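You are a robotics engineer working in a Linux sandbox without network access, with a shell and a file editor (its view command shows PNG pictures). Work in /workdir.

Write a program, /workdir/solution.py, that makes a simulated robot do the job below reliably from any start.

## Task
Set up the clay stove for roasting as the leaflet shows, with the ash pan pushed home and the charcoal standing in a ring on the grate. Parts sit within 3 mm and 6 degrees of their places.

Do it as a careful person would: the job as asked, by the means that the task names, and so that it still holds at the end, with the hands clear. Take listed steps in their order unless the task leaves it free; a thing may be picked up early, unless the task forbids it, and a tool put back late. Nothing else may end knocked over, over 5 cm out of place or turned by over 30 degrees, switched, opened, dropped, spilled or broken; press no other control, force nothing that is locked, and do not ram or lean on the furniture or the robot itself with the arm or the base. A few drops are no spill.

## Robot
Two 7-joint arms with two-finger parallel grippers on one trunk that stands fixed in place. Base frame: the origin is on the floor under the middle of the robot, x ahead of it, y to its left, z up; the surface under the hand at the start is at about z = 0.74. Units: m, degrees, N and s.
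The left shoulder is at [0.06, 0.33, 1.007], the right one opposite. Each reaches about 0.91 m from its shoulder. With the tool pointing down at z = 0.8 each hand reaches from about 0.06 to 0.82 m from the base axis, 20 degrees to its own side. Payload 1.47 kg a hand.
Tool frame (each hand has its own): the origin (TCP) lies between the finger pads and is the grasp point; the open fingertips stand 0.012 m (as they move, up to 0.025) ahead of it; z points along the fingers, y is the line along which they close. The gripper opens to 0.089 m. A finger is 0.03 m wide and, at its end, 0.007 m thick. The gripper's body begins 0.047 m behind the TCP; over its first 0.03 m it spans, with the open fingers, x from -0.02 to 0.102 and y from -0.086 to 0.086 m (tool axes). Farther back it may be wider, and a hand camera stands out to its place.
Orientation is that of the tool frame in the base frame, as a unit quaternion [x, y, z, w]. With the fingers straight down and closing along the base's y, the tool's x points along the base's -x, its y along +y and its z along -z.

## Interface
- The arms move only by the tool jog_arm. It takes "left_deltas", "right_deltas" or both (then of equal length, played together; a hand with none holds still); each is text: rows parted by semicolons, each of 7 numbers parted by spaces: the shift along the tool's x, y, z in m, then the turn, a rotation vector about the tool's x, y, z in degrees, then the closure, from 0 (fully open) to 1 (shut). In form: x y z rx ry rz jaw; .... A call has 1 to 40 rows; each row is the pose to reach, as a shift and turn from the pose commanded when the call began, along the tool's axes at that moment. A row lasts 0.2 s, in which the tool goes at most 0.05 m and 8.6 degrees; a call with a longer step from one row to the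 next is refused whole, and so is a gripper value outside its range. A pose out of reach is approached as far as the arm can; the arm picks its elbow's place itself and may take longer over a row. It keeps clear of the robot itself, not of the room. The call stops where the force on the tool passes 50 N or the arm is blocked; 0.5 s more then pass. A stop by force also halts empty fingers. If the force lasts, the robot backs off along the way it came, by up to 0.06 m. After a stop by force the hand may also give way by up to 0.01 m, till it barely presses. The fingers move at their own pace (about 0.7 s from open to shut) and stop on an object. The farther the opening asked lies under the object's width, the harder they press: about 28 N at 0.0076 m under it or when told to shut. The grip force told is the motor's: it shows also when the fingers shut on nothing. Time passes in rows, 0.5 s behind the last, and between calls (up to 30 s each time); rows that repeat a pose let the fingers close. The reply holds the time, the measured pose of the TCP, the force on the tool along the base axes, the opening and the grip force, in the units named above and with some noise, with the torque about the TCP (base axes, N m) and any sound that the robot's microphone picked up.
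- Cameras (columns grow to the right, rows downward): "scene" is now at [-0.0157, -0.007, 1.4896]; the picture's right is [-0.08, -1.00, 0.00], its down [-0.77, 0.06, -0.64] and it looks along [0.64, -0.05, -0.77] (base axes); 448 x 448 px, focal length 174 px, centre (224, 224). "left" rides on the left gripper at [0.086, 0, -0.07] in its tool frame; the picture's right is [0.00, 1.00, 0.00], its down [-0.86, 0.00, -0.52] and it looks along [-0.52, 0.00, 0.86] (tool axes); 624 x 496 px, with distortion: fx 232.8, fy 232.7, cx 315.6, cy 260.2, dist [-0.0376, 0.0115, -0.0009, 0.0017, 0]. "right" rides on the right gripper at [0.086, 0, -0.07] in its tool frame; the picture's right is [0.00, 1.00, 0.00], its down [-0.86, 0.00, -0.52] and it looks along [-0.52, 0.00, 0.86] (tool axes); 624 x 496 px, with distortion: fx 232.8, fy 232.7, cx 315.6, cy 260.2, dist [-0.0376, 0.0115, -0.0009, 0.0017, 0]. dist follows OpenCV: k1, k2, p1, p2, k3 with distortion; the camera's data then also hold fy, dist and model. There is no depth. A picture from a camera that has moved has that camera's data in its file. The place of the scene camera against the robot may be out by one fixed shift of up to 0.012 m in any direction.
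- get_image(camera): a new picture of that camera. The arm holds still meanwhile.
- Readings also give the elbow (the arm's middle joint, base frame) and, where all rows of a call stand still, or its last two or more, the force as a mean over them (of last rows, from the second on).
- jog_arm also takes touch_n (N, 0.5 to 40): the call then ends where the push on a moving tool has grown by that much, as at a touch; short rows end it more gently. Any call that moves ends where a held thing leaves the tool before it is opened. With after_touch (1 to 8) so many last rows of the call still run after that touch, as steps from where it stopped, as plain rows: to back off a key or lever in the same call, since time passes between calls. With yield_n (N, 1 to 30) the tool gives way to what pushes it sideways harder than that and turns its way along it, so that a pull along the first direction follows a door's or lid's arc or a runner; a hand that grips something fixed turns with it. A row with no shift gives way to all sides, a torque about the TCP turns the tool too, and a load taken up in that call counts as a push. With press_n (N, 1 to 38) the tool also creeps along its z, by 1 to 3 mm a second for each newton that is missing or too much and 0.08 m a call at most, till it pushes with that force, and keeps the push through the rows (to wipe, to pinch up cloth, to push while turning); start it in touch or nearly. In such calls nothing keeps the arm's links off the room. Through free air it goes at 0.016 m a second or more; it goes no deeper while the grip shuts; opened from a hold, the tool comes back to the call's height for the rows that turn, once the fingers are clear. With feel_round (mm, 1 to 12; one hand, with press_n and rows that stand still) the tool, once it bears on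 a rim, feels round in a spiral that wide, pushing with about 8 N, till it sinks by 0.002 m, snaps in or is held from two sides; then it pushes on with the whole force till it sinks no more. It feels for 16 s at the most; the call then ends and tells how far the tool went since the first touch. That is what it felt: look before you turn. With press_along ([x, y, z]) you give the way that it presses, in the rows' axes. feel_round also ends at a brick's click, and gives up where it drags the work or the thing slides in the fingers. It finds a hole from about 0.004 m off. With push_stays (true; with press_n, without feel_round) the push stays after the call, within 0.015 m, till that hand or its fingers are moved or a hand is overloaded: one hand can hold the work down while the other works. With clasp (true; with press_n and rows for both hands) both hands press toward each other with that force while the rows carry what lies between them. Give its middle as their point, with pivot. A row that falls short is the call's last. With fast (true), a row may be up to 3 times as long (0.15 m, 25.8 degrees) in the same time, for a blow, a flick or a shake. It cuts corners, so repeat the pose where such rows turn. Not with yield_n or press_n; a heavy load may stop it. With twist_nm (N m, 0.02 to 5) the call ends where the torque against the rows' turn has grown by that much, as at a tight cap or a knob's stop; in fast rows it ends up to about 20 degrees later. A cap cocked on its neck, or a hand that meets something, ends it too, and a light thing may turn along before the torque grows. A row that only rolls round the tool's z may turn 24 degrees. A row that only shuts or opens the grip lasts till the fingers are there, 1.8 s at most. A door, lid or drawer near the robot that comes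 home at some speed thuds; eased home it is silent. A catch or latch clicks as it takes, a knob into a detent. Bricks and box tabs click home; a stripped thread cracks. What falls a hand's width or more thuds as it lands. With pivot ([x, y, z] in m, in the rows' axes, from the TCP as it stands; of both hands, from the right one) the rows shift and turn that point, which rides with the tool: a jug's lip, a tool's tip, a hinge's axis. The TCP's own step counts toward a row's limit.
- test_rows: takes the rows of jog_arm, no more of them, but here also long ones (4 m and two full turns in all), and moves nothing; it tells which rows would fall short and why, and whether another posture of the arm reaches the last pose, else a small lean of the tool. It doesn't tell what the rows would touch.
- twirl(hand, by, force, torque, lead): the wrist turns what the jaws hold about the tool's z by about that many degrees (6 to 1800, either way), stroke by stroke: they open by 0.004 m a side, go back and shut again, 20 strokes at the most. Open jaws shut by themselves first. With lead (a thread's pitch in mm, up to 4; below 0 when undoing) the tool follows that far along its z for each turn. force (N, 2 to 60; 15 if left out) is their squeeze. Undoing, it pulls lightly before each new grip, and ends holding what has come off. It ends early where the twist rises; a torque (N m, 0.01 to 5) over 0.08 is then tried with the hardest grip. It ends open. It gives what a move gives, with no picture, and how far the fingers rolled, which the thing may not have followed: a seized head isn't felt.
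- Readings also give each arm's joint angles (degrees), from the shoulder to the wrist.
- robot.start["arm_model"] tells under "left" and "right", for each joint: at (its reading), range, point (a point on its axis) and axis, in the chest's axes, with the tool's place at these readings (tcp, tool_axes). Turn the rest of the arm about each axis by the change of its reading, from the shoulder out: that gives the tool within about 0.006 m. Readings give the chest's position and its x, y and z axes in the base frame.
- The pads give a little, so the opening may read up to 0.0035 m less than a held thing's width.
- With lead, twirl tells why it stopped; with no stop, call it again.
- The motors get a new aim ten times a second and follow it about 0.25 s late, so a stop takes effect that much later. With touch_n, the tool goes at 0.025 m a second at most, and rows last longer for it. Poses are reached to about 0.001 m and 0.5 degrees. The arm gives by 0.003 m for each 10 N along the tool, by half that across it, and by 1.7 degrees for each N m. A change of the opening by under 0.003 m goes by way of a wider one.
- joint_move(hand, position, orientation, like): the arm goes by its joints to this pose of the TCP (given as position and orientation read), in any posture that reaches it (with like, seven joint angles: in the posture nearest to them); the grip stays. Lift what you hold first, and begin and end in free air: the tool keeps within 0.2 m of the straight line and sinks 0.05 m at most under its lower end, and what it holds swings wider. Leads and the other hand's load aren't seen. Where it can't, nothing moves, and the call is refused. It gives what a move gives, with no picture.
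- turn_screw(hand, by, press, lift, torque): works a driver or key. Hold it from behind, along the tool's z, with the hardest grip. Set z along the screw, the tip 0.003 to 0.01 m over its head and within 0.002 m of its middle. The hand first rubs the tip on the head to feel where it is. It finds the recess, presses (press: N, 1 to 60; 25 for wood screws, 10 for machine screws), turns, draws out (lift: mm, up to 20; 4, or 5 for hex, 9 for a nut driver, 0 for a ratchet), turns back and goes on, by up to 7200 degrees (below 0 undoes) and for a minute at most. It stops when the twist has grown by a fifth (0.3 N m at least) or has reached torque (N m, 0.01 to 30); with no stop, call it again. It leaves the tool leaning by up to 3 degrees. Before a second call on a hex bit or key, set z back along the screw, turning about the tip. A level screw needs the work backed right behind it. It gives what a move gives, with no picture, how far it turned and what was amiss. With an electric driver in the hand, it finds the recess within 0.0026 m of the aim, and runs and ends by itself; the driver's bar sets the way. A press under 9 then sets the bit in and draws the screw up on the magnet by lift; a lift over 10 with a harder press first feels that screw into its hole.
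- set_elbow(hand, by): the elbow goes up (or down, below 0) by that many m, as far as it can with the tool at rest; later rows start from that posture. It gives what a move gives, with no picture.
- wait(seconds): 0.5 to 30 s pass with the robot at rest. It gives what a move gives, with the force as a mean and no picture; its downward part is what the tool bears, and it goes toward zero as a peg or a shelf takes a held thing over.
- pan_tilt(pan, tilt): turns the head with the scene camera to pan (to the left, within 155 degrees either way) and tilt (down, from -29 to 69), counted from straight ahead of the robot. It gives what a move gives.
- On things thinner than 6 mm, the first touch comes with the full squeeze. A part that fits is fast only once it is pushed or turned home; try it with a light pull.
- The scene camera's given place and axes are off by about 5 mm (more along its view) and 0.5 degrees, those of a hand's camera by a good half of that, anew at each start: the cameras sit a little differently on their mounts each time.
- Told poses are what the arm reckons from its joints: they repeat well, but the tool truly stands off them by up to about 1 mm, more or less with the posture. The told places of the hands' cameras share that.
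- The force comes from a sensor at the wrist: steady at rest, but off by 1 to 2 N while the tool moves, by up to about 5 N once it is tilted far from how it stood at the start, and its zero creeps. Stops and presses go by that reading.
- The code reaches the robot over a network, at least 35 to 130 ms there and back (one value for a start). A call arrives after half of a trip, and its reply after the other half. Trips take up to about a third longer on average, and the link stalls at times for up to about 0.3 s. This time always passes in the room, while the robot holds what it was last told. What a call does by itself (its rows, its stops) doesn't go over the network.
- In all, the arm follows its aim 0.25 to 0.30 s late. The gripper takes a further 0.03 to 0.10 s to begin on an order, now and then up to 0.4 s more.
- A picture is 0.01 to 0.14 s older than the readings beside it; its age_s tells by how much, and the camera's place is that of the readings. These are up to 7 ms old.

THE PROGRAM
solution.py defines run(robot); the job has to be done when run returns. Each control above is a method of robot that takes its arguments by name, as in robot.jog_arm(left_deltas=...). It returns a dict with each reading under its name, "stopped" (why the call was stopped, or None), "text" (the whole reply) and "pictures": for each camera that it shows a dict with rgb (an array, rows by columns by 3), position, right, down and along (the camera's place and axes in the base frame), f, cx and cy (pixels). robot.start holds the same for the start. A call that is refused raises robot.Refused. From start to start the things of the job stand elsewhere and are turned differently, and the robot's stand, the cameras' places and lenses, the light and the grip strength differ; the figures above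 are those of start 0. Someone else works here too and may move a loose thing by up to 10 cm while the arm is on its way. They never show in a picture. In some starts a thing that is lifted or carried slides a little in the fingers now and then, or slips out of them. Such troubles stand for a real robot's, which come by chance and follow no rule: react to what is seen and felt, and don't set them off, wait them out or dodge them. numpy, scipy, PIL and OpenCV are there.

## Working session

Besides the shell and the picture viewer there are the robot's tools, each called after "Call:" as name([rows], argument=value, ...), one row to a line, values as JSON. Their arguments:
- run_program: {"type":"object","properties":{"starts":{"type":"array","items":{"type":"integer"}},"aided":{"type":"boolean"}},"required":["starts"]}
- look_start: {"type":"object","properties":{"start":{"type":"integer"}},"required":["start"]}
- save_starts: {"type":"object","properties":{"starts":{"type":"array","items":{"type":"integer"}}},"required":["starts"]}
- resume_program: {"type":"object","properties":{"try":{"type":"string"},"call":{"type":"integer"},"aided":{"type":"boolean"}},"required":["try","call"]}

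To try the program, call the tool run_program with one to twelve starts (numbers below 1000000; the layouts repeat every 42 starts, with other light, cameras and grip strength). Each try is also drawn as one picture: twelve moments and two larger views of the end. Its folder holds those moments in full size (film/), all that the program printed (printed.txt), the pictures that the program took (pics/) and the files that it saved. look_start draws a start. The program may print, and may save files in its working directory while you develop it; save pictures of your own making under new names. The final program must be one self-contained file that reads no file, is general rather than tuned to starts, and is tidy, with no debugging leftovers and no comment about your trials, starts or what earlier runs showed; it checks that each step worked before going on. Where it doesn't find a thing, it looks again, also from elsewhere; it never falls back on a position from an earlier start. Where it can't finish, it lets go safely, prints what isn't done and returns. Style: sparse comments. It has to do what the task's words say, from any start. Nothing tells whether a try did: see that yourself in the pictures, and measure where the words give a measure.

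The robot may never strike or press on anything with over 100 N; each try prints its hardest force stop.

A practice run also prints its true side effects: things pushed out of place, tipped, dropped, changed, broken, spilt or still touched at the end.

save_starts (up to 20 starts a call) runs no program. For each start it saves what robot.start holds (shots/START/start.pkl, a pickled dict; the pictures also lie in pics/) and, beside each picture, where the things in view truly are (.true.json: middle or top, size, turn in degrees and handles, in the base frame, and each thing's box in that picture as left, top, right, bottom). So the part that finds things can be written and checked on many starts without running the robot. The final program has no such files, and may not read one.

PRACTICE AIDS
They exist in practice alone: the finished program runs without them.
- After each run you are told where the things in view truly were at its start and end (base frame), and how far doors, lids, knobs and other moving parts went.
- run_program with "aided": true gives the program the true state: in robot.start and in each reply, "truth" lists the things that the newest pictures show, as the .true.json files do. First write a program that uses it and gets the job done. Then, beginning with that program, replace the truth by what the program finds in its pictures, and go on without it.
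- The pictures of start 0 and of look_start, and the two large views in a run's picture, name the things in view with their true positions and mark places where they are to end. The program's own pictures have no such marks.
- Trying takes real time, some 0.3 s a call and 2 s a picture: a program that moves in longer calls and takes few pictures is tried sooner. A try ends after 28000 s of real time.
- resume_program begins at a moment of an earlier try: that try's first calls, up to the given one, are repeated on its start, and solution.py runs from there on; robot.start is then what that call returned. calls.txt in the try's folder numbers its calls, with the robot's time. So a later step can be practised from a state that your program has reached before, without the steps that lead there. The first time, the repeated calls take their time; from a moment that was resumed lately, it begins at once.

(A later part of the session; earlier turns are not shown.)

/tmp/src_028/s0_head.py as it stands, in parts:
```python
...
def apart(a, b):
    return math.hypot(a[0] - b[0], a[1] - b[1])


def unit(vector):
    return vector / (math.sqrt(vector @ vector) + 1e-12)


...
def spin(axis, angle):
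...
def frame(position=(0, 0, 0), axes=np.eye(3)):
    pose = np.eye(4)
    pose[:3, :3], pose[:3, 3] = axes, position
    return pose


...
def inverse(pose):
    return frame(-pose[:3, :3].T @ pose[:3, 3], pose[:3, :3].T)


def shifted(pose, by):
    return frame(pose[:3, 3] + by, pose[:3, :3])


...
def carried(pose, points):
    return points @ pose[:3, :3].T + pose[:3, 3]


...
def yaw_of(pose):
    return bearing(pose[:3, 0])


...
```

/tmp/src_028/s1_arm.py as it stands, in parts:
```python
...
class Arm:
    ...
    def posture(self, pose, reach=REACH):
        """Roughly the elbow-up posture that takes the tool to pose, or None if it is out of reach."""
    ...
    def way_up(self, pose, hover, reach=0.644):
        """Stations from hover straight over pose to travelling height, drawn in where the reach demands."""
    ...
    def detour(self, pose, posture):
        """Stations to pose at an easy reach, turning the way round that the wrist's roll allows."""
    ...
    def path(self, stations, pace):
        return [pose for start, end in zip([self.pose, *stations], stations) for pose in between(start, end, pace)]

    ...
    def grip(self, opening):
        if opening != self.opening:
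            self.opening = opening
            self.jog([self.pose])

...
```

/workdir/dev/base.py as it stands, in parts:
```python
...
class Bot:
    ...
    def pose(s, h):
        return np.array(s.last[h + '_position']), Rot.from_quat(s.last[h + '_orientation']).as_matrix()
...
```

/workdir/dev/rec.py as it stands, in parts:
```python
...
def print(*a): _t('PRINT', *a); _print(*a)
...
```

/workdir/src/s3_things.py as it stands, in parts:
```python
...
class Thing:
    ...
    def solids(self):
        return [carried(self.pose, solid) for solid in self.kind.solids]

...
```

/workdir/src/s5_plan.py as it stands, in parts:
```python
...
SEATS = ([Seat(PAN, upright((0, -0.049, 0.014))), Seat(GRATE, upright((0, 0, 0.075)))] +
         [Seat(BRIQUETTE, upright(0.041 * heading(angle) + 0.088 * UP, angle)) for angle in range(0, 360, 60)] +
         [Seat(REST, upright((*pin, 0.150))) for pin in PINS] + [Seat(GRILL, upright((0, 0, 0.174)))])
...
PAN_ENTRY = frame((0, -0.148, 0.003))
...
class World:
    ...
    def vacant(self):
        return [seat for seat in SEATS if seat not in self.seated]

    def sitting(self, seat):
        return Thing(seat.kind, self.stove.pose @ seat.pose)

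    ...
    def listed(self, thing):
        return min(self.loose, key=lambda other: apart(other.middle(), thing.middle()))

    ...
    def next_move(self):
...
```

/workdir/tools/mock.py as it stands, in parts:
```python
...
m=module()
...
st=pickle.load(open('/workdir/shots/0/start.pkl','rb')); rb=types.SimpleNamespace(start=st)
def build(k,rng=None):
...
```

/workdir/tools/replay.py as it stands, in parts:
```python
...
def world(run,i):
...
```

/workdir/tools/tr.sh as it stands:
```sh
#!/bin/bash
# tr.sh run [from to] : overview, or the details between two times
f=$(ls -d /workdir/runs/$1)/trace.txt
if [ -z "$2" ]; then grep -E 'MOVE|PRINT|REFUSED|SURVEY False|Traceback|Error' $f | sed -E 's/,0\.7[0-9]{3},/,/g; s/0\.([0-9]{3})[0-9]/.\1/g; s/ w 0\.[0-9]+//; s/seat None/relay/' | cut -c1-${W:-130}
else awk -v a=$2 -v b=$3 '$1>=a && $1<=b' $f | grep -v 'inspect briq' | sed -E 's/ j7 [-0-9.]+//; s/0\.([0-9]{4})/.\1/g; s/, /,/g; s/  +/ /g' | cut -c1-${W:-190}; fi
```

View /workdir/runs/032_start8/film.png

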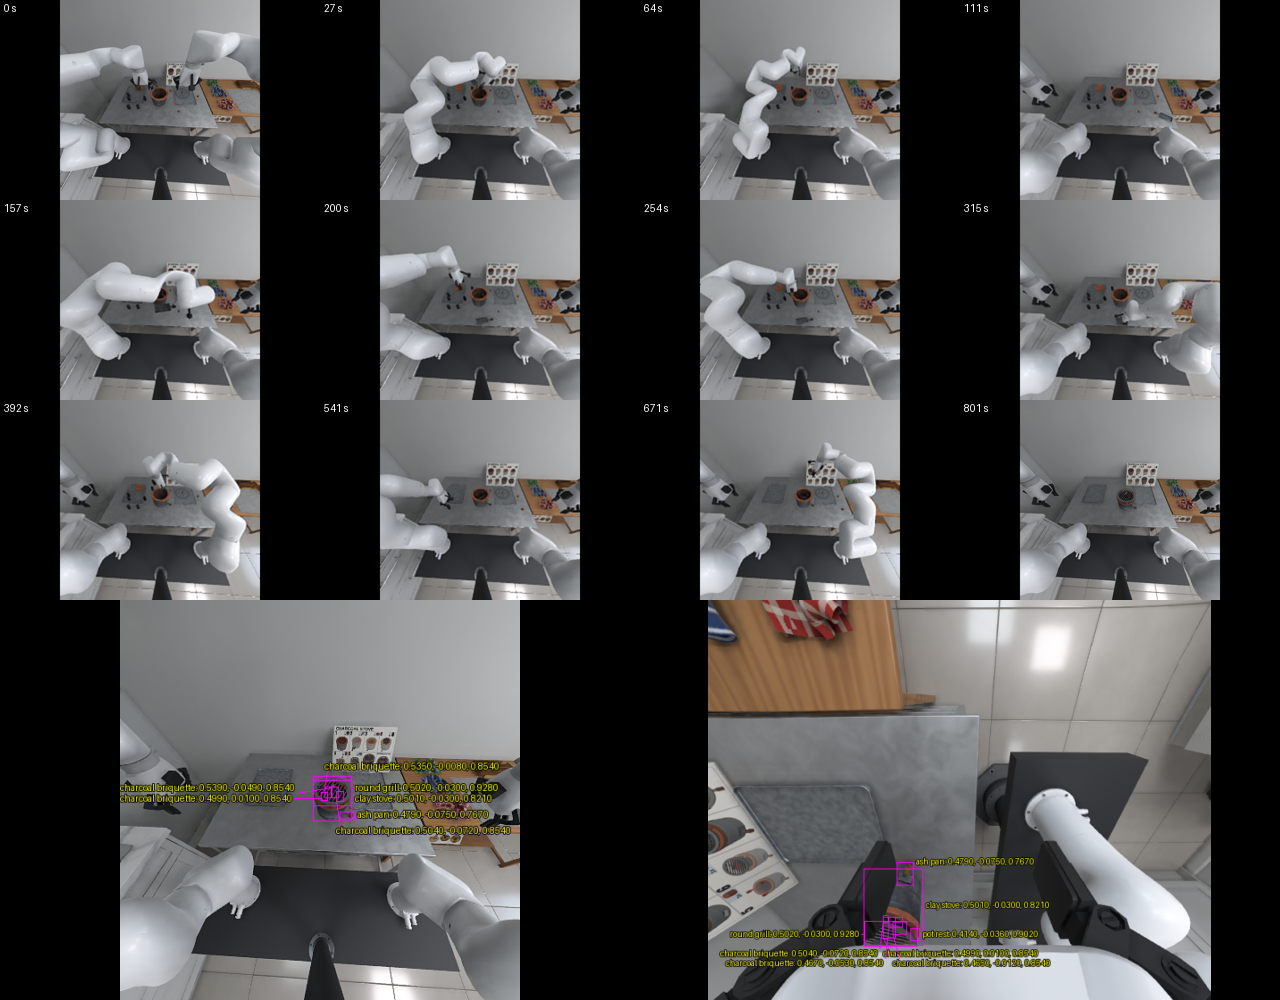

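```bash
cd /workdir; bash tools/tr.sh 032_start8 119 200 | cut -c1-250; cat src/s1_arm.py
```

```text
 119.3 #56 travel r [.2795,-.4941,1.0797] w .0887 F [0.0,-0.4,-0.2] M [0.06,0.0,-0.01] 
 119.3 view 20 r survey
 119.3 SURVEY True stov(0.545,0.044,-58) tray(0.671,-0.274,90) tray(0.670,0.375,90) cabi(0.671,0.050,0) leaf(0.923,-0.247,-90) ash (0.364,-0.429,150) grat(0.772,0.349,39) gril(0.695,-0.256,2
 119.3 MOVE ash pan left (.3637,-.4291,.7400,150.0) -> (.5038,.0188,.7540,-58.4) seat 0 pitch 28 w 0.018 cost 5.2 1.5s
 132.4 #58 grip l [.2802,.4939,1.0798] w 0.034 F [0.1,0.1,-0.1] M [-0.02,0.01,0.0] 
 135.6 #59 travel l [.3845,-.3123,1.0248] w 0.034 F [0.3,0.1,0.1] M [-0.01,0.02,-0.02] 
 136.6 #60 slide l [.3911,-.3235,0.975] w 0.034 F [0.0,-0.2,0.0] M [0.02,0.0,0.0] 
 144.2 #61 probe l [0.405,-.3566,0.824] w 0.034 F [0.0,0.2,0.3] M [-0.02,-0.01,0.01] 
 144.2 view 21 l take
 144.2 fit take ash pan (.3647,-.4289,.7400,150.3) 0.79 d [-0.8,-0.6,0.0] 0.3
 146.8 #63 probe l [.4065,-.3559,.7744] w 0.034 F [-0.1,0.1,0.0] M [-0.01,-0.02,0.01] 
 147.8 #64 grip l [.4067,-.3559,.7746] w 0.018 F [0.1,-0.1,0.2] M [-0.07,-0.04,0.03] 
 150.6 #65 slide l [.3844,-.3133,1.0251] w 0.018 F [0.0,0.1,-0.9] M [0.07,-0.05,0.0] 
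 150.6 REFUSED joint_move it found no way there; nothing moved
 157.2 #67 slide l [.3066,-.1029,1.0246] w .0309 F [-0.3,0.4,-1.2] M [-0.13,-0.07,-0.04] 
 159.1 #68 travel l [.3066,-.1035,1.0247] w .0303 F [0.2,0.2,-1.4] M [-0.09,0.0,0.0] 
 167.1 #69 probe l [.3066,-.1025,.8409] w .0309 F [0.2,0.2,-1.4] M [-0.09,0.01,0.0] 
 167.1 PRINT Looking again,as the ash pan did not get to the door.
 170.7 #70 probe l [0.306,-.1028,.7764] w .0303 F [-0.1,0.4,0.3] M [0.0,0.08,-0.01] TOUCH
 171.7 #71 grip l [.3061,-.1026,.7764] w .0462 F [0.2,0.2,-0.2] M [-0.02,0.01,-0.01] 
 174.3 #72 slide l [.3066,-.1022,1.0247] w .0462 F [0.0,0.0,-0.6] M [0.03,-0.03,0.01] 
 175.5 #73 grip l [.3067,-.1024,1.0249] w .0887 F [0.0,0.2,-0.2] M [-0.01,-0.01,-0.01] 
 177.5 #74 travel l [.3704,.1787,1.0548] w .0887 F [-0.1,0.4,-0.3] M [-0.05,-0.03,-0.02] 
 177.5 view 22 l survey
 179.7 #76 travel l [.6957,.0776,1.0604] w .0887 F [0.4,0.1,0.0] M [-0.01,0.05,-0.01] 
 179.7 view 23 l survey
 181.9 #78 travel l [.6923,.3991,1.06] w .0887 F [0.0,0.2,-0.4] M [-0.03,-0.02,-0.02] 
 181.9 view 24 l survey
 184.8 #80 travel l [.2805,.4939,1.0804] w .0887 F [0.2,0.2,-0.1] M [-0.02,0.03,-0.01] 
 184.8 view 25 l survey
 186.9 #82 travel r [.3706,-0.178,1.055] w .0887 F [-0.5,-0.3,-0.4] M [0.07,-0.09,0.0] 
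 186.9 view 26 r survey
 189.0 #84 travel r [.6957,-.0781,1.0602] w .0887 F [-0.6,-0.3,-0.7] M [0.06,-0.12,0.0] 
 189.0 view 27 r survey
 191.3 #86 travel r [.6914,-.3989,1.0603] w .0887 F [0.0,-0.3,-0.3] M [0.04,-0.02,0.01] 
 191.3 view 28 r survey
 194.2 #88 travel r [0.28,-.4943,1.0801] w .0887 F [0.2,-0.4,-0.1] M [0.07,0.02,-0.01] 
 194.2 view 29 r survey
 195.8 #90 travel l [0.451,0.407,1.0866] w .0887 F [0.2,0.5,-0.2] M [-0.08,0.04,0.0] 
 195.8 view 30 l survey
 199.9 #92 travel l [.4808,.1921,1.0562] w .0887 F [-0.1,0.4,-0.1] M [-0.08,-0.02,0.0] 
 199.9 view 31 l survey


# ---------------------------------------------------------------- arms

Posture = namedtuple('Posture', 'joints wrist forearm stretch')


class Arm:
    """One arm: what it can reach, its moves, and the pose it was last told to take."""

    UPPER, FORE, REACH, WRIST, OFFSET = 0.2977, 0.3512, 0.6485, 0.2468, 0.076

    def __init__(self, robot, name):
        self.robot, self.name = robot, name
        self.side = 1 if name == 'left' else -1
        self.shoulder = np.add(robot.start['chest position'], robot.start['arm_model'][name]['point'][0])
        self.note(robot.start)
        self.pose, self.opening, self.tare = self.measured, FULL_WIDTH, self.load
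        self.mount, self.calibrated, self.seats = np.eye(4), False, []

    def note(self, reply):
        axes = Rotation.from_quat(reply[f'{self.name}_orientation']).as_matrix()
        self.measured = frame(reply[f'{self.name}_position'], axes)
        self.width, self.joints = reply[f'{self.name}_width'], np.array(reply[f'{self.name}_joint angles'])
        self.load = -reply[f'{self.name}_wrist_force'][2]
        return reply['stopped']

    def posture(self, pose, reach=REACH):
        """Roughly the elbow-up posture that takes the tool to pose, or None if it is out of reach."""
        x, z = pose[:3, 0], pose[:3, 2]
        flange = pose[:3, 3] - self.WRIST * z - self.shoulder
        out = unit(flange - (flange @ z) * z)
        wrist = flange - self.OFFSET * out
        stretch = math.sqrt(wrist @ wrist)
        roll = math.degrees(math.atan2(cross(out, x) @ z, out @ x))
        if not 0.19 < stretch < reach or abs(roll) > 172:
            return None
        bend = math.acos((stretch ** 2 - self.UPPER ** 2 - self.FORE ** 2) / (2 * self.UPPER * self.FORE))
        rise = math.atan2(self.FORE * math.sin(bend), self.UPPER + self.FORE * math.cos(bend))
        lean = math.acos(wrist[2] / stretch) - rise - 0.177
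        nod = math.acos(wrist @ z / stretch) - (bend - rise + 0.222)
        joints = np.r_[-self.side * bearing(wrist), np.degrees([lean, 0, bend + 0.4, 0, nod]), -self.side * roll]
        return Posture(joints, wrist + self.shoulder, z * math.cos(nod) + out * math.sin(nod), stretch)

    def way_up(self, pose, hover, reach=0.644):
        """Stations from hover straight over pose to travelling height, drawn in where the reach demands."""
        inward = -heading(bearing(pose[:3, 3] - self.shoulder))
        climb = max(hover, TRAVEL - pose[2, 3])
        stations, back = [], 0.0
        for rise in np.linspace(hover, climb, 1 + math.ceil((climb - hover) / 0.06)):
            while not self.posture(shifted(pose, inward * back + UP * rise), 0.63 if stations else reach):
                back += 0.006
                if back > 0.12 or not stations:
                    return None
            stations.append(shifted(pose, inward * back + UP * rise))
        return stations

    def travel(self, pose):
        posture = self.posture(pose)
        if posture is None:
            raise Trouble(f'the {self.name} hand cannot reach there')
        if not self.by_joints(pose, posture):
            self.slide(*self.detour(pose, posture))
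            self.by_joints(pose, posture)

    def by_joints(self, pose, posture):
        try:
            reply = self.robot.joint_move(hand=self.name, position=pose[:3, 3].tolist(), like=posture.joints.tolist(),
                                          orientation=Rotation.from_matrix(pose[:3, :3]).as_quat().tolist())
        except self.robot.Refused:
            return False
        self.arrive(pose, self.note(reply))
        return True

    def detour(self, pose, posture):
        """Stations to pose at an easy reach, turning the way round that the wrist's roll allows."""
        change = posture.joints - self.joints
        needed = self.side * (change[6] - change[0])
        turn = math.radians(needed + wrap(bearing(pose[:3, 1]) - bearing(self.pose[:3, 1]) - needed))
        unturned, stations = frame(pose[:3, 3], spin(UP, -turn) @ pose[:3, :3]), []
        for share in np.arange(1, 6) / 6:
            station = nudged(blend(self.pose, unturned, share), np.r_[0, 0, 0, share * turn * UP])
            flange = station[:3, 3] - self.WRIST * station[:3, 2] - self.shoulder
            out = math.hypot(*flange[:2])
            stations.append(shifted(station, (np.clip(out, 0.42, 0.6) - out) * heading(bearing(flange))))
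        return stations + [pose]

    def arrive(self, pose, stopped):
        if stopped or np.linalg.norm(self.measured[:3, 3] - pose[:3, 3]) > 0.012:
            self.pose = self.measured
            raise Trouble(f'a thing slipped out of the {self.name} hand' if stopped and 'left the tool' in stopped else
                          f'the {self.name} arm stopped short')
        self.pose = pose

    def jog(self, poses, **options):
        """Plays poses as rows from the commanded one and tells why it stopped, if it did."""
        rows = []
        for pose in poses:
            step = inverse(self.pose) @ pose
            turn = Rotation.from_matrix(step[:3, :3]).as_rotvec(degrees=True)
            rows.append(' '.join(f'{value:.5f}' for value in (*step[:3, 3], *turn, 1 - self.opening / FULL_WIDTH)))
        try:
            return self.note(self.robot.jog_arm(**{f'{self.name}_deltas': '; '.join(rows)}, **options))
        except self.robot.Refused as refusal:
            raise Trouble(f'a move of the {self.name} arm was refused') from refusal

    def path(self, stations, pace):
        return [pose for start, end in zip([self.pose, *stations], stations) for pose in between(start, end, pace)]

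    def slide(self, *stations):
        self.follow(self.path(stations, 0.035))

    def follow(self, poses):
        for first in range(0, len(poses), 40):
            rows = poses[first:first + 40]
            self.arrive(rows[-1], self.jog(rows))

    def probe(self, force, *stations):
        """A slow move through the stations that ends at a touch; tells whether there was one."""
        stopped = self.jog(self.path(stations, 0.01), touch_n=force)
        if not stopped or "row's line" not in stopped:
            self.arrive(stations[-1], stopped)
            return False
        poses = [self.pose] + self.path(stations, 0.0003)
        self.pose = min(poses, key=lambda pose: np.linalg.norm(pose[:3, 3] - self.measured[:3, 3]))
        return True

    def feel_home(self):
        """Presses down and feels round until what the hand holds sinks into place."""
        self.jog([self.pose] * 3, press_n=8, feel_round=3, press_along=(-self.pose[2, :3]).tolist())
        self.pose = self.measured

    def rise(self, straight=HOVER):
        if self.pose[2, 3] < TRAVEL - 0.003:
            ways = (self.way_up(self.pose, hover, self.REACH) for hover in (straight, 0.002))
            self.slide(*next(filter(None, ways), [shifted(self.pose, 0.1 * UP)]))

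    def descend(self, pose, hover, free):
        """Down to hover over pose: briskly while the tool is above the height free, then feeling its way."""
        stations = self.way_up(pose, hover, self.REACH)
        if not stations:
            raise Trouble(f'the {self.name} hand cannot reach there')
        self.travel(stations[-1])
        brisk = [station for station in stations[-2::-1] if station[2, 3] > free]
        wary = stations[-2::-1][len(brisk):]
        if brisk:
            self.slide(*brisk)
        if wary and self.probe(5, *wary):
            raise Trouble('something is in the way')
        self.tare = self.load

    def heft(self):
        """The weight that a short lift takes up."""
        self.slide(shifted(self.pose, 0.006 * UP))
        return self.load - self.tare

    def grip(self, opening):
        if opening != self.opening:
            self.opening = opening
            self.jog([self.pose])

    def look(self, picture=None):
        picture = picture or self.robot.get_image(camera=self.name)['pictures'][self.name]
        told = camera_pose(picture)
        self.seats.append(inverse(self.measured) @ told)
        seat = np.median(self.seats, 0)
        seat = frame(seat[:3, 3], Rotation.from_matrix(seat[:3, :3]).as_matrix())
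        return View(picture, told @ inverse(seat), self.width, self.mount)
```

```bash
cd /workdir; ls runs/032_start8 runs/032_start8/film; grep -nE "^ *(6[5-9]|70)\b" runs/032_start8/calls.txt | cut -c1-400; cat tools/replay.py; grep -c REFUSED runs/0[23]*/trace.txt | awk -F: '$2>0' | tr '\n' ' '
```

```text
runs/032_start8:
calls.txt
film
film.png
log.pkl
pics
printed.txt
solution.py
trace.txt

runs/032_start8/film:
00_0s.png
01_27s.png
02_64s.png
03_111s.png
04_157s.png
05_200s.png
06_254s.png
07_315s.png
08_392s.png
09_541s.png
10_671s.png
11_801s.png
65:65 157.2 s jog_arm
66:66 159.1 s joint_move
67:67 167.1 s jog_arm
68:68 170.7 s jog_arm
69:69 171.7 s jog_arm
70:70 174.3 s jog_arm
import sys; sys.path.insert(0,'/workdir/tools')
from mock import *
def world(run,i):
    L=pickle.load(open(f'/workdir/runs/{run}/log.pkl','rb')); e=L['moves'][i]
    W=m.World([m.Arm(rb,'left'),m.Arm(rb,'right')])
    for name,pose in e['world']:
        th=m.Thing(kindof(m,name),pose)
        if th.kind is m.STOVE: W.stove=th
        elif th.kind in(m.TRAY,m.LEAFLET,m.CABINET): W.fixtures.append(th)
        else: W.loose.append(th)
    W.seated={m.SEATS[k] for k in e['seated']}
    return W,L
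if __name__=='__main__':
    W,L=world('031_start8',-1)
    b=[t for t in W.loose if t.kind is m.BRIQUETTE][0]
    print(W.stove.place,b.place,b.middle(),'axis',m.bearing(b.pose[:3,2]),'dist',m.apart(b.middle(),W.stove.place),'dir',m.bearing(b.middle()-W.stove.place))
    sc=m.Scene(W.things(b)); att=m.attitude_of(b)
    for g in att.shifting+att.tipping:
        for arm in W.arms:
            P=b.pose@g.pose; s=m.strain(arm,P)
            if s<9: 
                gp=m.gaps(m.arm_points(arm,P,g.width+m.SPARE),sc.bulks)
                if gp.min()>-.012: print(arm.name,g.width,pitch(P),round(m.bearing(P[:3,2])),'strain %.1f gap %.4f'%(s,gp.min()),sc.bulks[gp.argmin()].round(3))
    print([ (t.kind.name,t.place.round(3)) for t in W.fixtures])
    for i in range(30):
        W,L=world('031_start35',i)
        for b in W.loose:
            if b.kind is m.BRIQUETTE and b.lying and m.apart(b.middle(),W.stove.place)<.14:
                print(i,'nearest corner',min(m.apart(p,W.stove.place) for p in b.solids()[0]))
        if i==len(L['moves'])-1: break
runs/020_start10/trace.txt:2 runs/021_start17/trace.txt:22 runs/021_start20/trace.txt:1 runs/021_start29/trace.txt:1 runs/021_start7/trace.txt:1 runs/022_start17/trace.txt:1 runs/022_start31/trace.txt:1 runs/022_start36/trace.txt:1 runs/022_start59/trace.txt:1 runs/025_start24/trace.txt:2 runs/025_start8/trace.txt:2 runs/026_start24/trace.txt:2 runs/026_start36/trace.txt:1 runs/027_start111/trace.txt:1 runs/027_start125/trace.txt:1 runs/027_start36/trace.txt:1 runs/027_start37/trace.txt:1 runs/028_start125/trace.txt:1 runs/028_start60/trace.txt:1 runs/028_start7/trace.txt:1 runs/031_start8/trace.txt:5 runs/032_start8/trace.txt:2 
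```

View /workdir/runs/032_start8/film/04_157s.png

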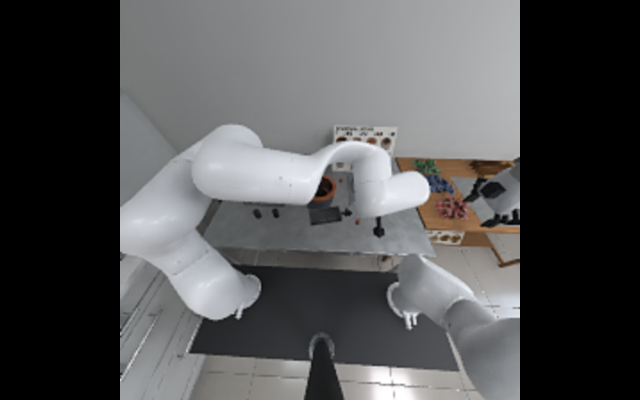

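```bash
cd /workdir; sed -n '/#6[4-9] /p' runs/032_start8/trace.txt | cut -c1-300; for r in 031_start8 025_start8; do echo $r; grep -B1 -A2 REFUSED runs/$r/trace.txt | cut -c1-200 | head -30; done; cat src/s0_head.py | sed -n 1,155p
```

```text
 147.8    #64 grip l [0.4067, -0.3559, 0.7746] w 0.018 F [0.1, -0.1, 0.2] M [-0.07, -0.04, 0.03] j7 106.9 
 150.6    #65 slide l [0.3844, -0.3133, 1.0251] w 0.018 F [0.0, 0.1, -0.9] M [0.07, -0.05, 0.0] j7 114.6 
 157.2    #67 slide l [0.3066, -0.1029, 1.0246] w 0.0309 F [-0.3, 0.4, -1.2] M [-0.13, -0.07, -0.04] j7 -64.1 
 159.1    #68 travel l [0.3066, -0.1035, 1.0247] w 0.0303 F [0.2, 0.2, -1.4] M [-0.09, 0.0, 0.0] j7 -69.9 
 167.1    #69 probe l [0.3066, -0.1025, 0.8409] w 0.0309 F [0.2, 0.2, -1.4] M [-0.09, 0.01, 0.0] j7 -58.2 
031_start8
  58.0    #27 slide l [0.7511, 0.0992, 1.0248] w 0.018 F [0.0, -0.2, -1.0] M [-0.02, 0.08, 0.01] j7 -120.5 
  58.0    REFUSED joint_move it found no way there; nothing moved
  64.7    #29 slide l [0.4226, -0.2594, 1.0256] w 0.018 F [-0.1, 0.3, -0.7] M [0.06, -0.08, 0.01] j7 98.3 
  66.3    #30 travel l [0.422, -0.2593, 1.0245] w 0.018 F [-0.2, 0.0, -1.1] M [0.08, -0.08, 0.02] j7 108.9 
--
  98.9    #42 slide l [0.4211, -0.261, 1.0248] w 0.018 F [0.3, 0.0, -1.0] M [0.06, -0.02, -0.02] j7 108.8 
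  98.9    REFUSED joint_move it found no way there; nothing moved
 105.6    #44 slide l [0.3077, -0.1046, 1.0245] w 0.018 F [0.3, 0.0, -1.3] M [-0.04, 0.11, 0.01] j7 -63.3 
 107.4    #45 travel l [0.3084, -0.1051, 1.0254] w 0.018 F [0.2, 0.2, -1.4] M [-0.06, 0.09, -0.01] j7 -69.1 
--
 600.5    #311 slide l [0.58, 0.3581, 1.0251] w 0.036 F [0.0, 0.0, -1.0] M [-0.03, -0.03, 0.0] j7 104.9 
 600.5    REFUSED joint_move it found no way there; nothing moved
 607.2    #313 slide l [0.6136, 0.3429, 1.0251] w 0.036 F [0.2, 0.0, -1.1] M [0.0, -0.02, 0.0] j7 13.8 
 608.7    #314 travel l [0.6135, 0.343, 1.0251] w 0.036 F [-0.2, -0.4, -0.8] M [0.04, -0.06, 0.05] j7 -5.9 
--
 752.2    #381 slide l [0.5996, 0.4175, 1.0255] w 0.036 F [0.4, 0.2, -1.2] M [0.0, -0.03, 0.0] j7 2.4 
 752.2    REFUSED joint_move it found no way there; nothing moved
 757.6    #383 slide l [0.6479, 0.4055, 1.0247] w 0.036 F [0.1, 0.3, -0.6] M [-0.01, 0.01, 0.0] j7 -85.3 
 757.6    REFUSED joint_move it found no way there; nothing moved
 765.3    #385 probe l [0.6483, 0.4063, 0.8514] w 0.036 F [0.2, 0.3, -0.7] M [0.0, 0.01, 0.0] j7 -67.7 
 768.2    #386 probe l [0.6488, 0.4066, 0.8029] w 0.036 F [0.2, 0.2, 0.3] M [0.05, 0.01, 0.01] j7 -63.2 TOUCH
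025_start8
 135.2    #54 slide r [0.6284, -0.4573, 1.0253] w 0.0231 F [-0.1, -0.8, -0.2] M [0.08, -0.02, 0.07] j7 -41.0 
 135.2    REFUSED joint_move it found no way there; nothing moved
 140.6    #56 slide r [0.4302, -0.2549, 1.0254] w 0.0231 F [0.0, -0.2, -0.3] M [0.01, 0.01, -0.01] j7 -49.5 
 142.0    #57 travel r [0.4302, -0.2545, 1.0252] w 0.0231 F [0.0, -0.2, -0.5] M [-0.02, 0.02, 0.0] j7 -50.1 
--
 669.6    #337 slide l [0.3955, -0.1643, 1.0243] w 0.0248 F [-0.1, 0.2, -0.8] M [-0.06, -0.03, 0.0] j7 -25.3 
 669.6    REFUSED joint_move it found no way there; nothing moved
 676.3    #339 slide l [0.3806, -0.0799, 1.0243] w 0.0248 F [-0.2, 0.0, -0.6] M [-0.03, -0.03, 0.03] j7 93.4 
 677.8    #340 travel l [0.3803, -0.0808, 1.0249] w 0.0248 F [-0.1, 0.3, -0.3] M [-0.04, -0.02, 0.02] j7 98.5 
"""Sets up the clay stove: ash pan, grate, ring of charcoal, pot rests and grill."""
import itertools
import math
from collections import Counter, namedtuple
from collections.abc import Callable
from dataclasses import dataclass, replace
from functools import cached_property, lru_cache

import cv2
import numpy as np
from scipy import ndimage
from scipy.spatial.transform import Rotation

TABLE = 0.740
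TRAY_FLOOR = 0.745
TRAY_RIM = 0.754
TRAVEL = 1.025
HOVER = 0.05
FULL_WIDTH = 0.0887
UP = np.array([0.0, 0.0, 1.0])


class Trouble(Exception):
    """A step did not work out; the job looks again and goes on from what it finds."""


# ---------------------------------------------------------------- geometry

def heading(angle):
    return np.array([math.cos(math.radians(angle)), math.sin(math.radians(angle)), 0.0])


def bearing(vector):
    return math.degrees(math.atan2(vector[1], vector[0]))


def wrap(angle, period=360.0):
    return (angle + period / 2) % period - period / 2


def apart(a, b):
    return math.hypot(a[0] - b[0], a[1] - b[1])


def unit(vector):
    return vector / (math.sqrt(vector @ vector) + 1e-12)


def cross(a, b):
    return np.array([a[1] * b[2] - a[2] * b[1], a[2] * b[0] - a[0] * b[2], a[0] * b[1] - a[1] * b[0]])


def spin(axis, angle):
    x, y, z = axis
    c, s = math.cos(angle), math.sin(angle)
    t = 1 - c
    return np.array([[t * x * x + c, t * x * y - s * z, t * x * z + s * y],
                     [t * x * y + s * z, t * y * y + c, t * y * z - s * x],
                     [t * x * z - s * y, t * y * z + s * x, t * z * z + c]])


def frame(position=(0, 0, 0), axes=np.eye(3)):
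    pose = np.eye(4)
    pose[:3, :3], pose[:3, 3] = axes, position
    return pose


def upright(position, yaw=0.0):
    return frame(position, spin(UP, math.radians(yaw)))


def tool_pose(position, yaw, pitch=0.0):
    """Fingers down with the camera behind them as seen along yaw; pitch swings them forward."""
    axes = spin(UP, math.radians(yaw)) @ spin((0, -1, 0), math.radians(pitch))
    return frame(position, axes @ np.diag([-1.0, 1.0, -1.0]))


def twist(values):
    angle = math.sqrt(values[3] ** 2 + values[4] ** 2 + values[5] ** 2)
    return frame(values[:3], spin(np.asarray(values[3:]) / angle, angle) if angle else np.eye(3))


def inverse(pose):
    return frame(-pose[:3, :3].T @ pose[:3, 3], pose[:3, :3].T)


def shifted(pose, by):
    return frame(pose[:3, 3] + by, pose[:3, :3])


def nudged(pose, values):
    """The pose after a twist along the base's axes, about its own origin."""
    return frame(pose[:3, 3] + values[:3], twist(values)[:3, :3] @ pose[:3, :3])


def carried(pose, points):
    return points @ pose[:3, :3].T + pose[:3, 3]


def blend(start, end, share):
    turn = Rotation.from_matrix(start[:3, :3].T @ end[:3, :3]).as_rotvec()
    return shifted(start @ twist(np.r_[0, 0, 0, share * turn]), share * (end[:3, 3] - start[:3, 3]))


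def between(start, end, pace):
    """Poses from start to end, at most pace and 7 degrees apart."""
    turn = Rotation.from_matrix(start[:3, :3].T @ end[:3, :3]).magnitude()
    count = max(1, math.ceil(np.linalg.norm(end[:3, 3] - start[:3, 3]) / pace), math.ceil(math.degrees(turn) / 7))
    return [blend(start, end, step / count) for step in range(1, count + 1)]


def yaw_of(pose):
    return bearing(pose[:3, 0])


def tilt_of(pose):
    return math.degrees(math.acos(np.clip(pose[2, 2], -1, 1)))


def polygon(radius, sides, turn=0.0, centre=(0, 0)):
    angles = np.radians(turn) + 2 * np.pi * np.arange(sides) / sides
    return np.c_[np.cos(angles), np.sin(angles)] * radius + centre


def rectangle(x0, x1, y0, y1):
    return np.array([[x0, y0], [x1, y0], [x1, y1], [x0, y1]], float)


def at_height(outline, z):
    return np.c_[outline, np.full(len(outline), z)]


def fingertip(width):
    return math.sqrt(0.055 ** 2 - (width / 2 - 0.009) ** 2) - 0.0299


@lru_cache(maxsize=None)
def hand_parts(width):
    """The gripper as pairs of rectangles in the tool frame, each pair bounding one convex part."""
    half, tip = width / 2, fingertip(width)
    finger = [((tip, 0.015, half, half + 0.007), (tip - 0.010, 0.015, half, half + 0.007)),
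              ((tip - 0.009, 0.008, half, half + 0.014), (tip - 0.040, 0.008, half, half + 0.014)),
              ((tip - 0.010, 0.015, half, half + 0.008), (tip - 0.040, 0.015, half, half + 0.008)),
              ((tip - 0.038, 0.008, half + 0.004, half + 0.019), (tip - 0.062, 0.008, half + 0.004, half + 0.052)),
              ((tip - 0.040, 0.018, half + 0.004, half + 0.017), (-0.065, 0.018, 0.014, 0.03)),
              ((tip - 0.062, 0.008, 0.03, half + 0.053), (-0.095, 0.008, 0.03, 0.056))]
    parts = [[at_height(rectangle(-x, x, side * y0, side * y1), z) for z, x, y0, y1 in pair]
             for pair in finger for side in (1, -1)]
    body = [((-0.047, -0.02, 0.02, 0.05), (-0.062, -0.037, 0.037, 0.055)),
            ((-0.062, -0.037, 0.037, 0.055), (-0.135, -0.037, 0.037, 0.055)),
            ((-0.080, -0.058, -0.03, 0.018), (-0.135, -0.058, -0.03, 0.018)),
            ((-0.135, -0.042, 0.042, 0.042), (-0.200, -0.042, 0.042, 0.042)),
            ((-0.063, 0.075, 0.095, 0.015), (-0.085, 0.055, 0.113, 0.015)),
            ((-0.085, 0.055, 0.113, 0.015), (-0.140, 0.037, 0.085, 0.015))]
    return parts + [[at_height(rectangle(x0, x1, -y, y), z) for z, x0, x1, y in pair] for pair in body]
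```

```bash
cd /workdir; cat tools/mock.py | head -60; cat > /tmp/det.py <<'EOF'
import sys; sys.path.insert(0,'/workdir/tools')
from mock import *
from replay import world
for run,i,j7 in (('032_start8',2,114.6),('031_start8',1,108.8)):
    W,L=world(run,i); mv=W.next_move(); arm=mv.arm
    print(run,mv.thing.kind.name,arm.name,mv.thing.place,mv.seat is not None)
    P=mv.thing.pose@mv.grip.pose
    arm.pose=arm.way_up(P,m.HOVER,arm.REACH)[-1]; arm.joints=arm.posture(arm.pose).joints
    held=m.inverse(mv.grip.pose)
    home=W.sitting(m.SEATS[0]).pose
    goal=arm.way_up(home@m.PAN_ENTRY@m.inverse(held),m.HOVER,arm.REACH)[-1]
    for S in [arm.pose]+arm.detour(goal,arm.posture(goal)):
        nose=m.carried(S@held,m.PAN_NOSE)
        print(S[:3,3].round(3),'nose',nose.round(3),'dir',round(m.yaw_of(S@held)+90),'to right shoulder',round(m.apart(nose,(0.06,-0.33)),3))
EOF
python /tmp/det.py
```

```text
import sys; sys.path.insert(0,'/workdir/tools')
from data import *
import time,types,math
m=module()
L=pickle.load(open('/workdir/dev/layouts.pkl','rb'))
KINDS={'clay stove':m.STOVE,'ash pan':m.PAN,'clay grate':m.GRATE,'charcoal briquette':m.BRIQUETTE,'pot rest':m.REST,'round grill':m.GRILL,'charcoal tray':m.TRAY,'grill tray':m.TRAY}
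st=pickle.load(open('/workdir/shots/0/start.pkl','rb')); rb=types.SimpleNamespace(start=st)
def build(k,rng=None):
    W=m.World([m.Arm(rb,'left'),m.Arm(rb,'right')])
    for t in L[k]:
        if t['name'] not in KINDS: continue
        th=m.Thing(KINDS[t['name']],tpose(m,t))
        if th.kind is m.STOVE: W.stove=th
        elif th.kind is m.TRAY: W.fixtures.append(th)
        else: W.loose.append(th)
        if t['name']=='grill tray': W.fixtures.append(m.Thing(m.LEAFLET,m.upright((0.875 if t['centre'][0]<.644 else .925,t['centre'][1]+.02,.74),-90)))
    T=[t for t in W.fixtures if t.kind is m.TRAY]
    if len(T)==2: W.fixtures.append(m.Thing(m.CABINET,m.upright((T[0].place+T[1].place)/2)))
    for kind,n in((m.BRIQUETTE,6),(m.REST,3)):
        while sum(t.kind is kind for t in W.loose)<n:
            for d in np.arange(.18,.3,.01):
                th=m.Thing(kind,m.upright(W.stove.place+d*m.heading(m.bearing(W.stove.place)),0))
                if m.gaps(th.solids()[0]+(0,0,.004),m.Scene(W.things()).bulks).min()>.005: break
            W.loose.append(th)
    return W
def pitch(P): return round(math.degrees(math.acos(min(1,-P[2,2]))))
def play(W,verbose=False):
    out=[]; s0=W.stove; worst=0
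    for i in range(40):
        if not W.vacant(): break
        t=time.time(); mv=W.next_move(); worst=max(worst,time.time()-t)
        if mv is None: out.append('STUCK-'+W.vacant()[0].kind.name); break
        c={m.STOVE:'S',m.PAN:'P',m.GRATE:'G',m.BRIQUETTE:'B',m.REST:'R',m.GRILL:'L'}[mv.thing.kind]
        p=pitch(mv.thing.pose@mv.grip.pose)
        out.append((c if mv.seat or c=='S' else '~'+c.lower())+mv.arm.name[0]+(str(p) if p else ''))
        if verbose: print(out[-1],np.round(mv.thing.place[:2],3),round(mv.thing.yaw),'->',np.round(mv.goal[:2,3],3),round(m.yaw_of(mv.goal)),round(mv.cost,1),round(time.time()-t,1))
        if c=='S': W.stove=m.Thing(m.STOVE,m.blend(W.stove.pose,mv.goal,.96)); continue
        W.loose.remove(min(W.loose,key=lambda t:m.apart(t.middle(),mv.thing.middle())))
        if mv.seat: W.seated.add(mv.seat)
        else: W.loose.append(m.Thing(mv.thing.kind,mv.goal))
    return f"{m.apart(s0.place,W.stove.place)*100:.0f}cm {m.wrap(W.stove.yaw-s0.yaw):.0f}d {worst:.0f}s "+' '.join(out)
if __name__=='__main__':
    ks=[int(a) for a in sys.argv[1:]]
    for k in ks: print(k,play(build(k),len(ks)==1),flush=True)
032_start8 ash pan left [ 0.36368193 -0.42906008  0.74      ] True
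[ 0.384 -0.314  1.025] nose [ 0.298 -0.463  0.991] dir 240 to right shoulder 0.272
[ 0.313 -0.201  1.025] nose [ 0.157 -0.275  0.991] dir 205 to right shoulder 0.112
[ 0.289 -0.143  1.025] nose [ 0.118 -0.115  0.991] dir 171 to right shoulder 0.223
[ 0.284 -0.105  1.025] nose [0.16  0.015 0.991] dir 136 to right shoulder 0.36
[ 0.296 -0.098  1.025] nose [0.263 0.072 0.991] dir 101 to right shoulder 0.45
[ 0.315 -0.127  1.025] nose [0.384 0.032 0.991] dir 66 to right shoulder 0.486
[ 0.306 -0.103  1.025] nose [ 0.454 -0.012  0.991] dir 32 to right shoulder 0.506
031_start8 ash pan left [ 0.38      -0.3320307  0.74     ] True
[ 0.422 -0.259  1.025] nose [ 0.336 -0.409  0.991] dir 240 to right shoulder 0.287
[ 0.349 -0.172  1.025] nose [ 0.193 -0.246  0.991] dir 205 to right shoulder 0.157
[ 0.317 -0.123  1.025] nose [ 0.146 -0.095  0.991] dir 171 to right shoulder 0.251
[ 0.306 -0.091  1.025] nose [0.181 0.029 0.991] dir 136 to right shoulder 0.379
[ 0.312 -0.09   1.025] nose [0.278 0.08  0.991] dir 101 to right shoulder 0.464
[ 0.324 -0.123  1.025] nose [0.393 0.036 0.991] dir 67 to right shoulder 0.495
[ 0.308 -0.105  1.025] nose [ 0.455 -0.013  0.991] dir 32 to right shoulder 0.506
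```

```bash
cd /workdir; cat > tools/nose.py <<'EOF'
import sys; sys.path.insert(0,'/workdir/tools')
from mock import *
from scipy.spatial.transform import Rotation as R
def fk(arm,q):
    M=st['arm_model'][arm.name]; T=m.frame(np.array(M['tcp']),np.array(M['tool_axes']).T)
    for k in range(6,-1,-1):
        A=m.spin(m.unit(np.array(M['axis'][k],float)),math.radians(q[k]-M['at'][k])); p=np.array(M['point'][k])
        T=m.frame(p-A@p,A)@T
    return m.shifted(T,np.array(st['chest position']))
def clear(poses,held):
    pts=np.vstack([np.vstack(m.Thing(m.PAN,P@held).solids()) for P in poses])
    return min(np.hypot(pts[:,0]-.06,np.abs(pts[:,1])-.33).min(), pts[:,0].min()+.06)
def ends(W,mv):
    arm=mv.arm; held=m.inverse(mv.grip.pose)
    a=arm.way_up(mv.thing.pose@mv.grip.pose,m.HOVER,arm.REACH)[-1]
    G=mv.goal@m.PAN_ENTRY if mv.seat else mv.goal
    b=arm.way_up(G@mv.grip.pose,m.HOVER,arm.REACH)[-1]
    return a,b,held
def leg(arm,a,b,held):
    arm.pose=a; arm.joints=arm.posture(a).joints; qb=arm.posture(b).joints
    J=[fk(arm,arm.joints+(qb-arm.joints)*s) for s in np.linspace(0,1,25)]
    return clear([a,b],held),clear(J,held),clear(arm.path(arm.detour(b,arm.posture(b)),.035),held),np.linalg.norm((J[0]-a)[:3,3])
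def step(W,mv):
    if mv.thing.kind is m.STOVE: W.stove=m.Thing(m.STOVE,mv.goal); return
    W.loose.remove(W.listed(mv.thing))
    if mv.seat: W.seated.add(mv.seat)
    else: W.loose.append(m.Thing(mv.thing.kind,mv.goal))
if __name__=='__main__':
  for k in range(int(sys.argv[1]),42,2):
    W=build(k); out=[]
    while W.vacant()[0].kind is m.PAN:
        mv=W.next_move()
        if mv.thing.kind is m.PAN:
            a,b,held=ends(W,mv); out.append(('P' if mv.seat else '~')+mv.arm.name[0]+' ends %.2f joint %.2f detour %.2f (%.3f)'%leg(mv.arm,a,b,held))
        step(W,mv)
    print(k,' | '.join(out),flush=True)
EOF
export OMP_NUM_THREADS=1; python tools/nose.py 0 > /tmp/n0 2>&1 & python tools/nose.py 1 > /tmp/n1 2>&1; wait; sort -n /tmp/n0 /tmp/n1
```

```text
0 Pl ends 0.37 joint 0.24 detour 0.37 (0.043)
1 Pl ends 0.46 joint 0.38 detour 0.31 (0.047)
2 ~l ends 0.64 joint 0.64 detour 0.64 (0.080) | Pr ends 0.36 joint 0.36 detour 0.36 (0.120)
3 ~l ends 0.28 joint 0.27 detour 0.28 (0.023) | Pr ends 0.28 joint 0.39 detour 0.29 (0.088)
4 Pl ends 0.33 joint 0.20 detour 0.33 (0.040)
5 ~l ends 0.39 joint 0.39 detour 0.39 (0.000) | Pl ends 0.39 joint 0.37 detour 0.31 (0.132)
6 ~l ends 0.32 joint 0.37 detour 0.32 (0.001) | Pr ends 0.31 joint 0.31 detour 0.30 (0.013)
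7 Pr ends 0.53 joint 0.49 detour 0.27 (0.099)
8 ~l ends 0.36 joint 0.48 detour 0.31 (0.101) | Pl ends 0.33 joint 0.20 detour 0.25 (0.130)
9 ~l ends 0.30 joint 0.30 detour 0.30 (0.000) | Pl ends 0.30 joint 0.27 detour 0.25 (0.128)
10 ~l ends 0.23 joint 0.23 detour 0.23 (0.000) | Pr ends 0.24 joint 0.24 detour 0.24 (0.027)
11 ~l ends 0.40 joint 0.40 detour 0.40 (0.000) | Pr ends 0.41 joint 0.41 detour 0.44 (0.117)
12 ~l ends 0.41 joint 0.41 detour 0.41 (0.000) | Pl ends 0.36 joint 0.23 detour 0.26 (0.118)
13 ~l ends 0.37 joint 0.36 detour 0.37 (0.105) | Pl ends 0.37 joint 0.37 detour 0.40 (0.137)
14 ~l ends 0.33 joint 0.33 detour 0.33 (0.000) | Pl ends 0.31 joint 0.17 detour 0.22 (0.092)
15 Pr ends 0.50 joint 0.53 detour 0.51 (0.109)
16 ~l ends 0.32 joint 0.32 detour 0.32 (0.000) | Pl ends 0.32 joint 0.31 detour 0.32 (0.094)
17 Pr ends 0.47 joint 0.45 detour 0.31 (0.087)
18 ~l ends 0.29 joint 0.29 detour 0.29 (0.000) | Pl ends 0.29 joint 0.29 detour 0.31 (0.137)
19 ~l ends 0.25 joint 0.25 detour 0.25 (0.000) | Pr ends 0.25 joint 0.39 detour 0.26 (0.124)
20 ~l ends 0.39 joint 0.39 detour 0.39 (0.000) | Pr ends 0.39 joint 0.35 detour 0.31 (0.116)
21 ~l ends 0.32 joint 0.32 detour 0.32 (0.000) | Pl ends 0.32 joint 0.24 detour 0.34 (0.152)
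22 ~l ends 0.56 joint 0.56 detour 0.56 (0.001) | Pl ends 0.55 joint 0.44 detour 0.31 (0.077)
23 ~l ends 0.35 joint 0.35 detour 0.35 (0.000) | Pr ends 0.34 joint 0.21 detour 0.18 (0.077)
24 ~l ends 0.50 joint 0.49 detour 0.50 (0.015) | Pr ends 0.32 joint 0.31 detour 0.32 (0.134)
25 Pl ends 0.34 joint 0.32 detour 0.35 (0.130)
26 ~l ends 0.67 joint 0.68 detour 0.64 (0.078) | Pr ends 0.33 joint 0.33 detour 0.33 (0.129)
27 ~l ends 0.32 joint 0.32 detour 0.32 (0.000) | Pr ends 0.32 joint 0.31 detour 0.28 (0.018)
28 ~l ends 0.56 joint 0.56 detour 0.56 (0.002) | Pl ends 0.37 joint 0.24 detour 0.25 (0.075)
29 ~l ends 0.29 joint 0.29 detour 0.29 (0.000) | Pl ends 0.29 joint 0.28 detour 0.31 (0.115)
30 ~l ends 0.28 joint 0.28 detour 0.28 (0.000) | Pr ends 0.28 joint 0.38 detour 0.31 (0.091)
31 Pr ends 0.49 joint 0.43 detour 0.31 (0.081)
32 ~l ends 0.36 joint 0.36 detour 0.36 (0.000) | Pr ends 0.36 joint 0.30 detour 0.31 (0.066)
33 ~l ends 0.30 joint 0.37 detour 0.30 (0.004) | Pr ends 0.30 joint 0.29 detour 0.29 (0.075)
34 ~l ends 0.37 joint 0.37 detour 0.37 (0.028) | Pl ends 0.37 joint 0.36 detour 0.37 (0.136)
35 ~l ends 0.37 joint 0.42 detour 0.37 (0.008) | Pr ends 0.37 joint 0.27 detour 0.26 (0.127)
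36 Pr ends 0.51 joint 0.46 detour 0.31 (0.087)
37 ~l ends 0.47 joint 0.47 detour 0.47 (0.010) | Pr ends 0.46 joint 0.37 detour 0.31 (0.102)
38 Pr ends 0.55 joint 0.49 detour 0.31 (0.078)
39 ~l ends 0.44 joint 0.44 detour 0.44 (0.000) | Pl ends 0.41 joint 0.35 detour 0.24 (0.044)
40 Pl ends 0.46 joint 0.41 detour 0.27 (0.041)
41 ~l ends 0.66 joint 0.62 detour 0.65 (0.011) | Pl ends 0.30 joint 0.29 detour 0.30 (0.130)
```

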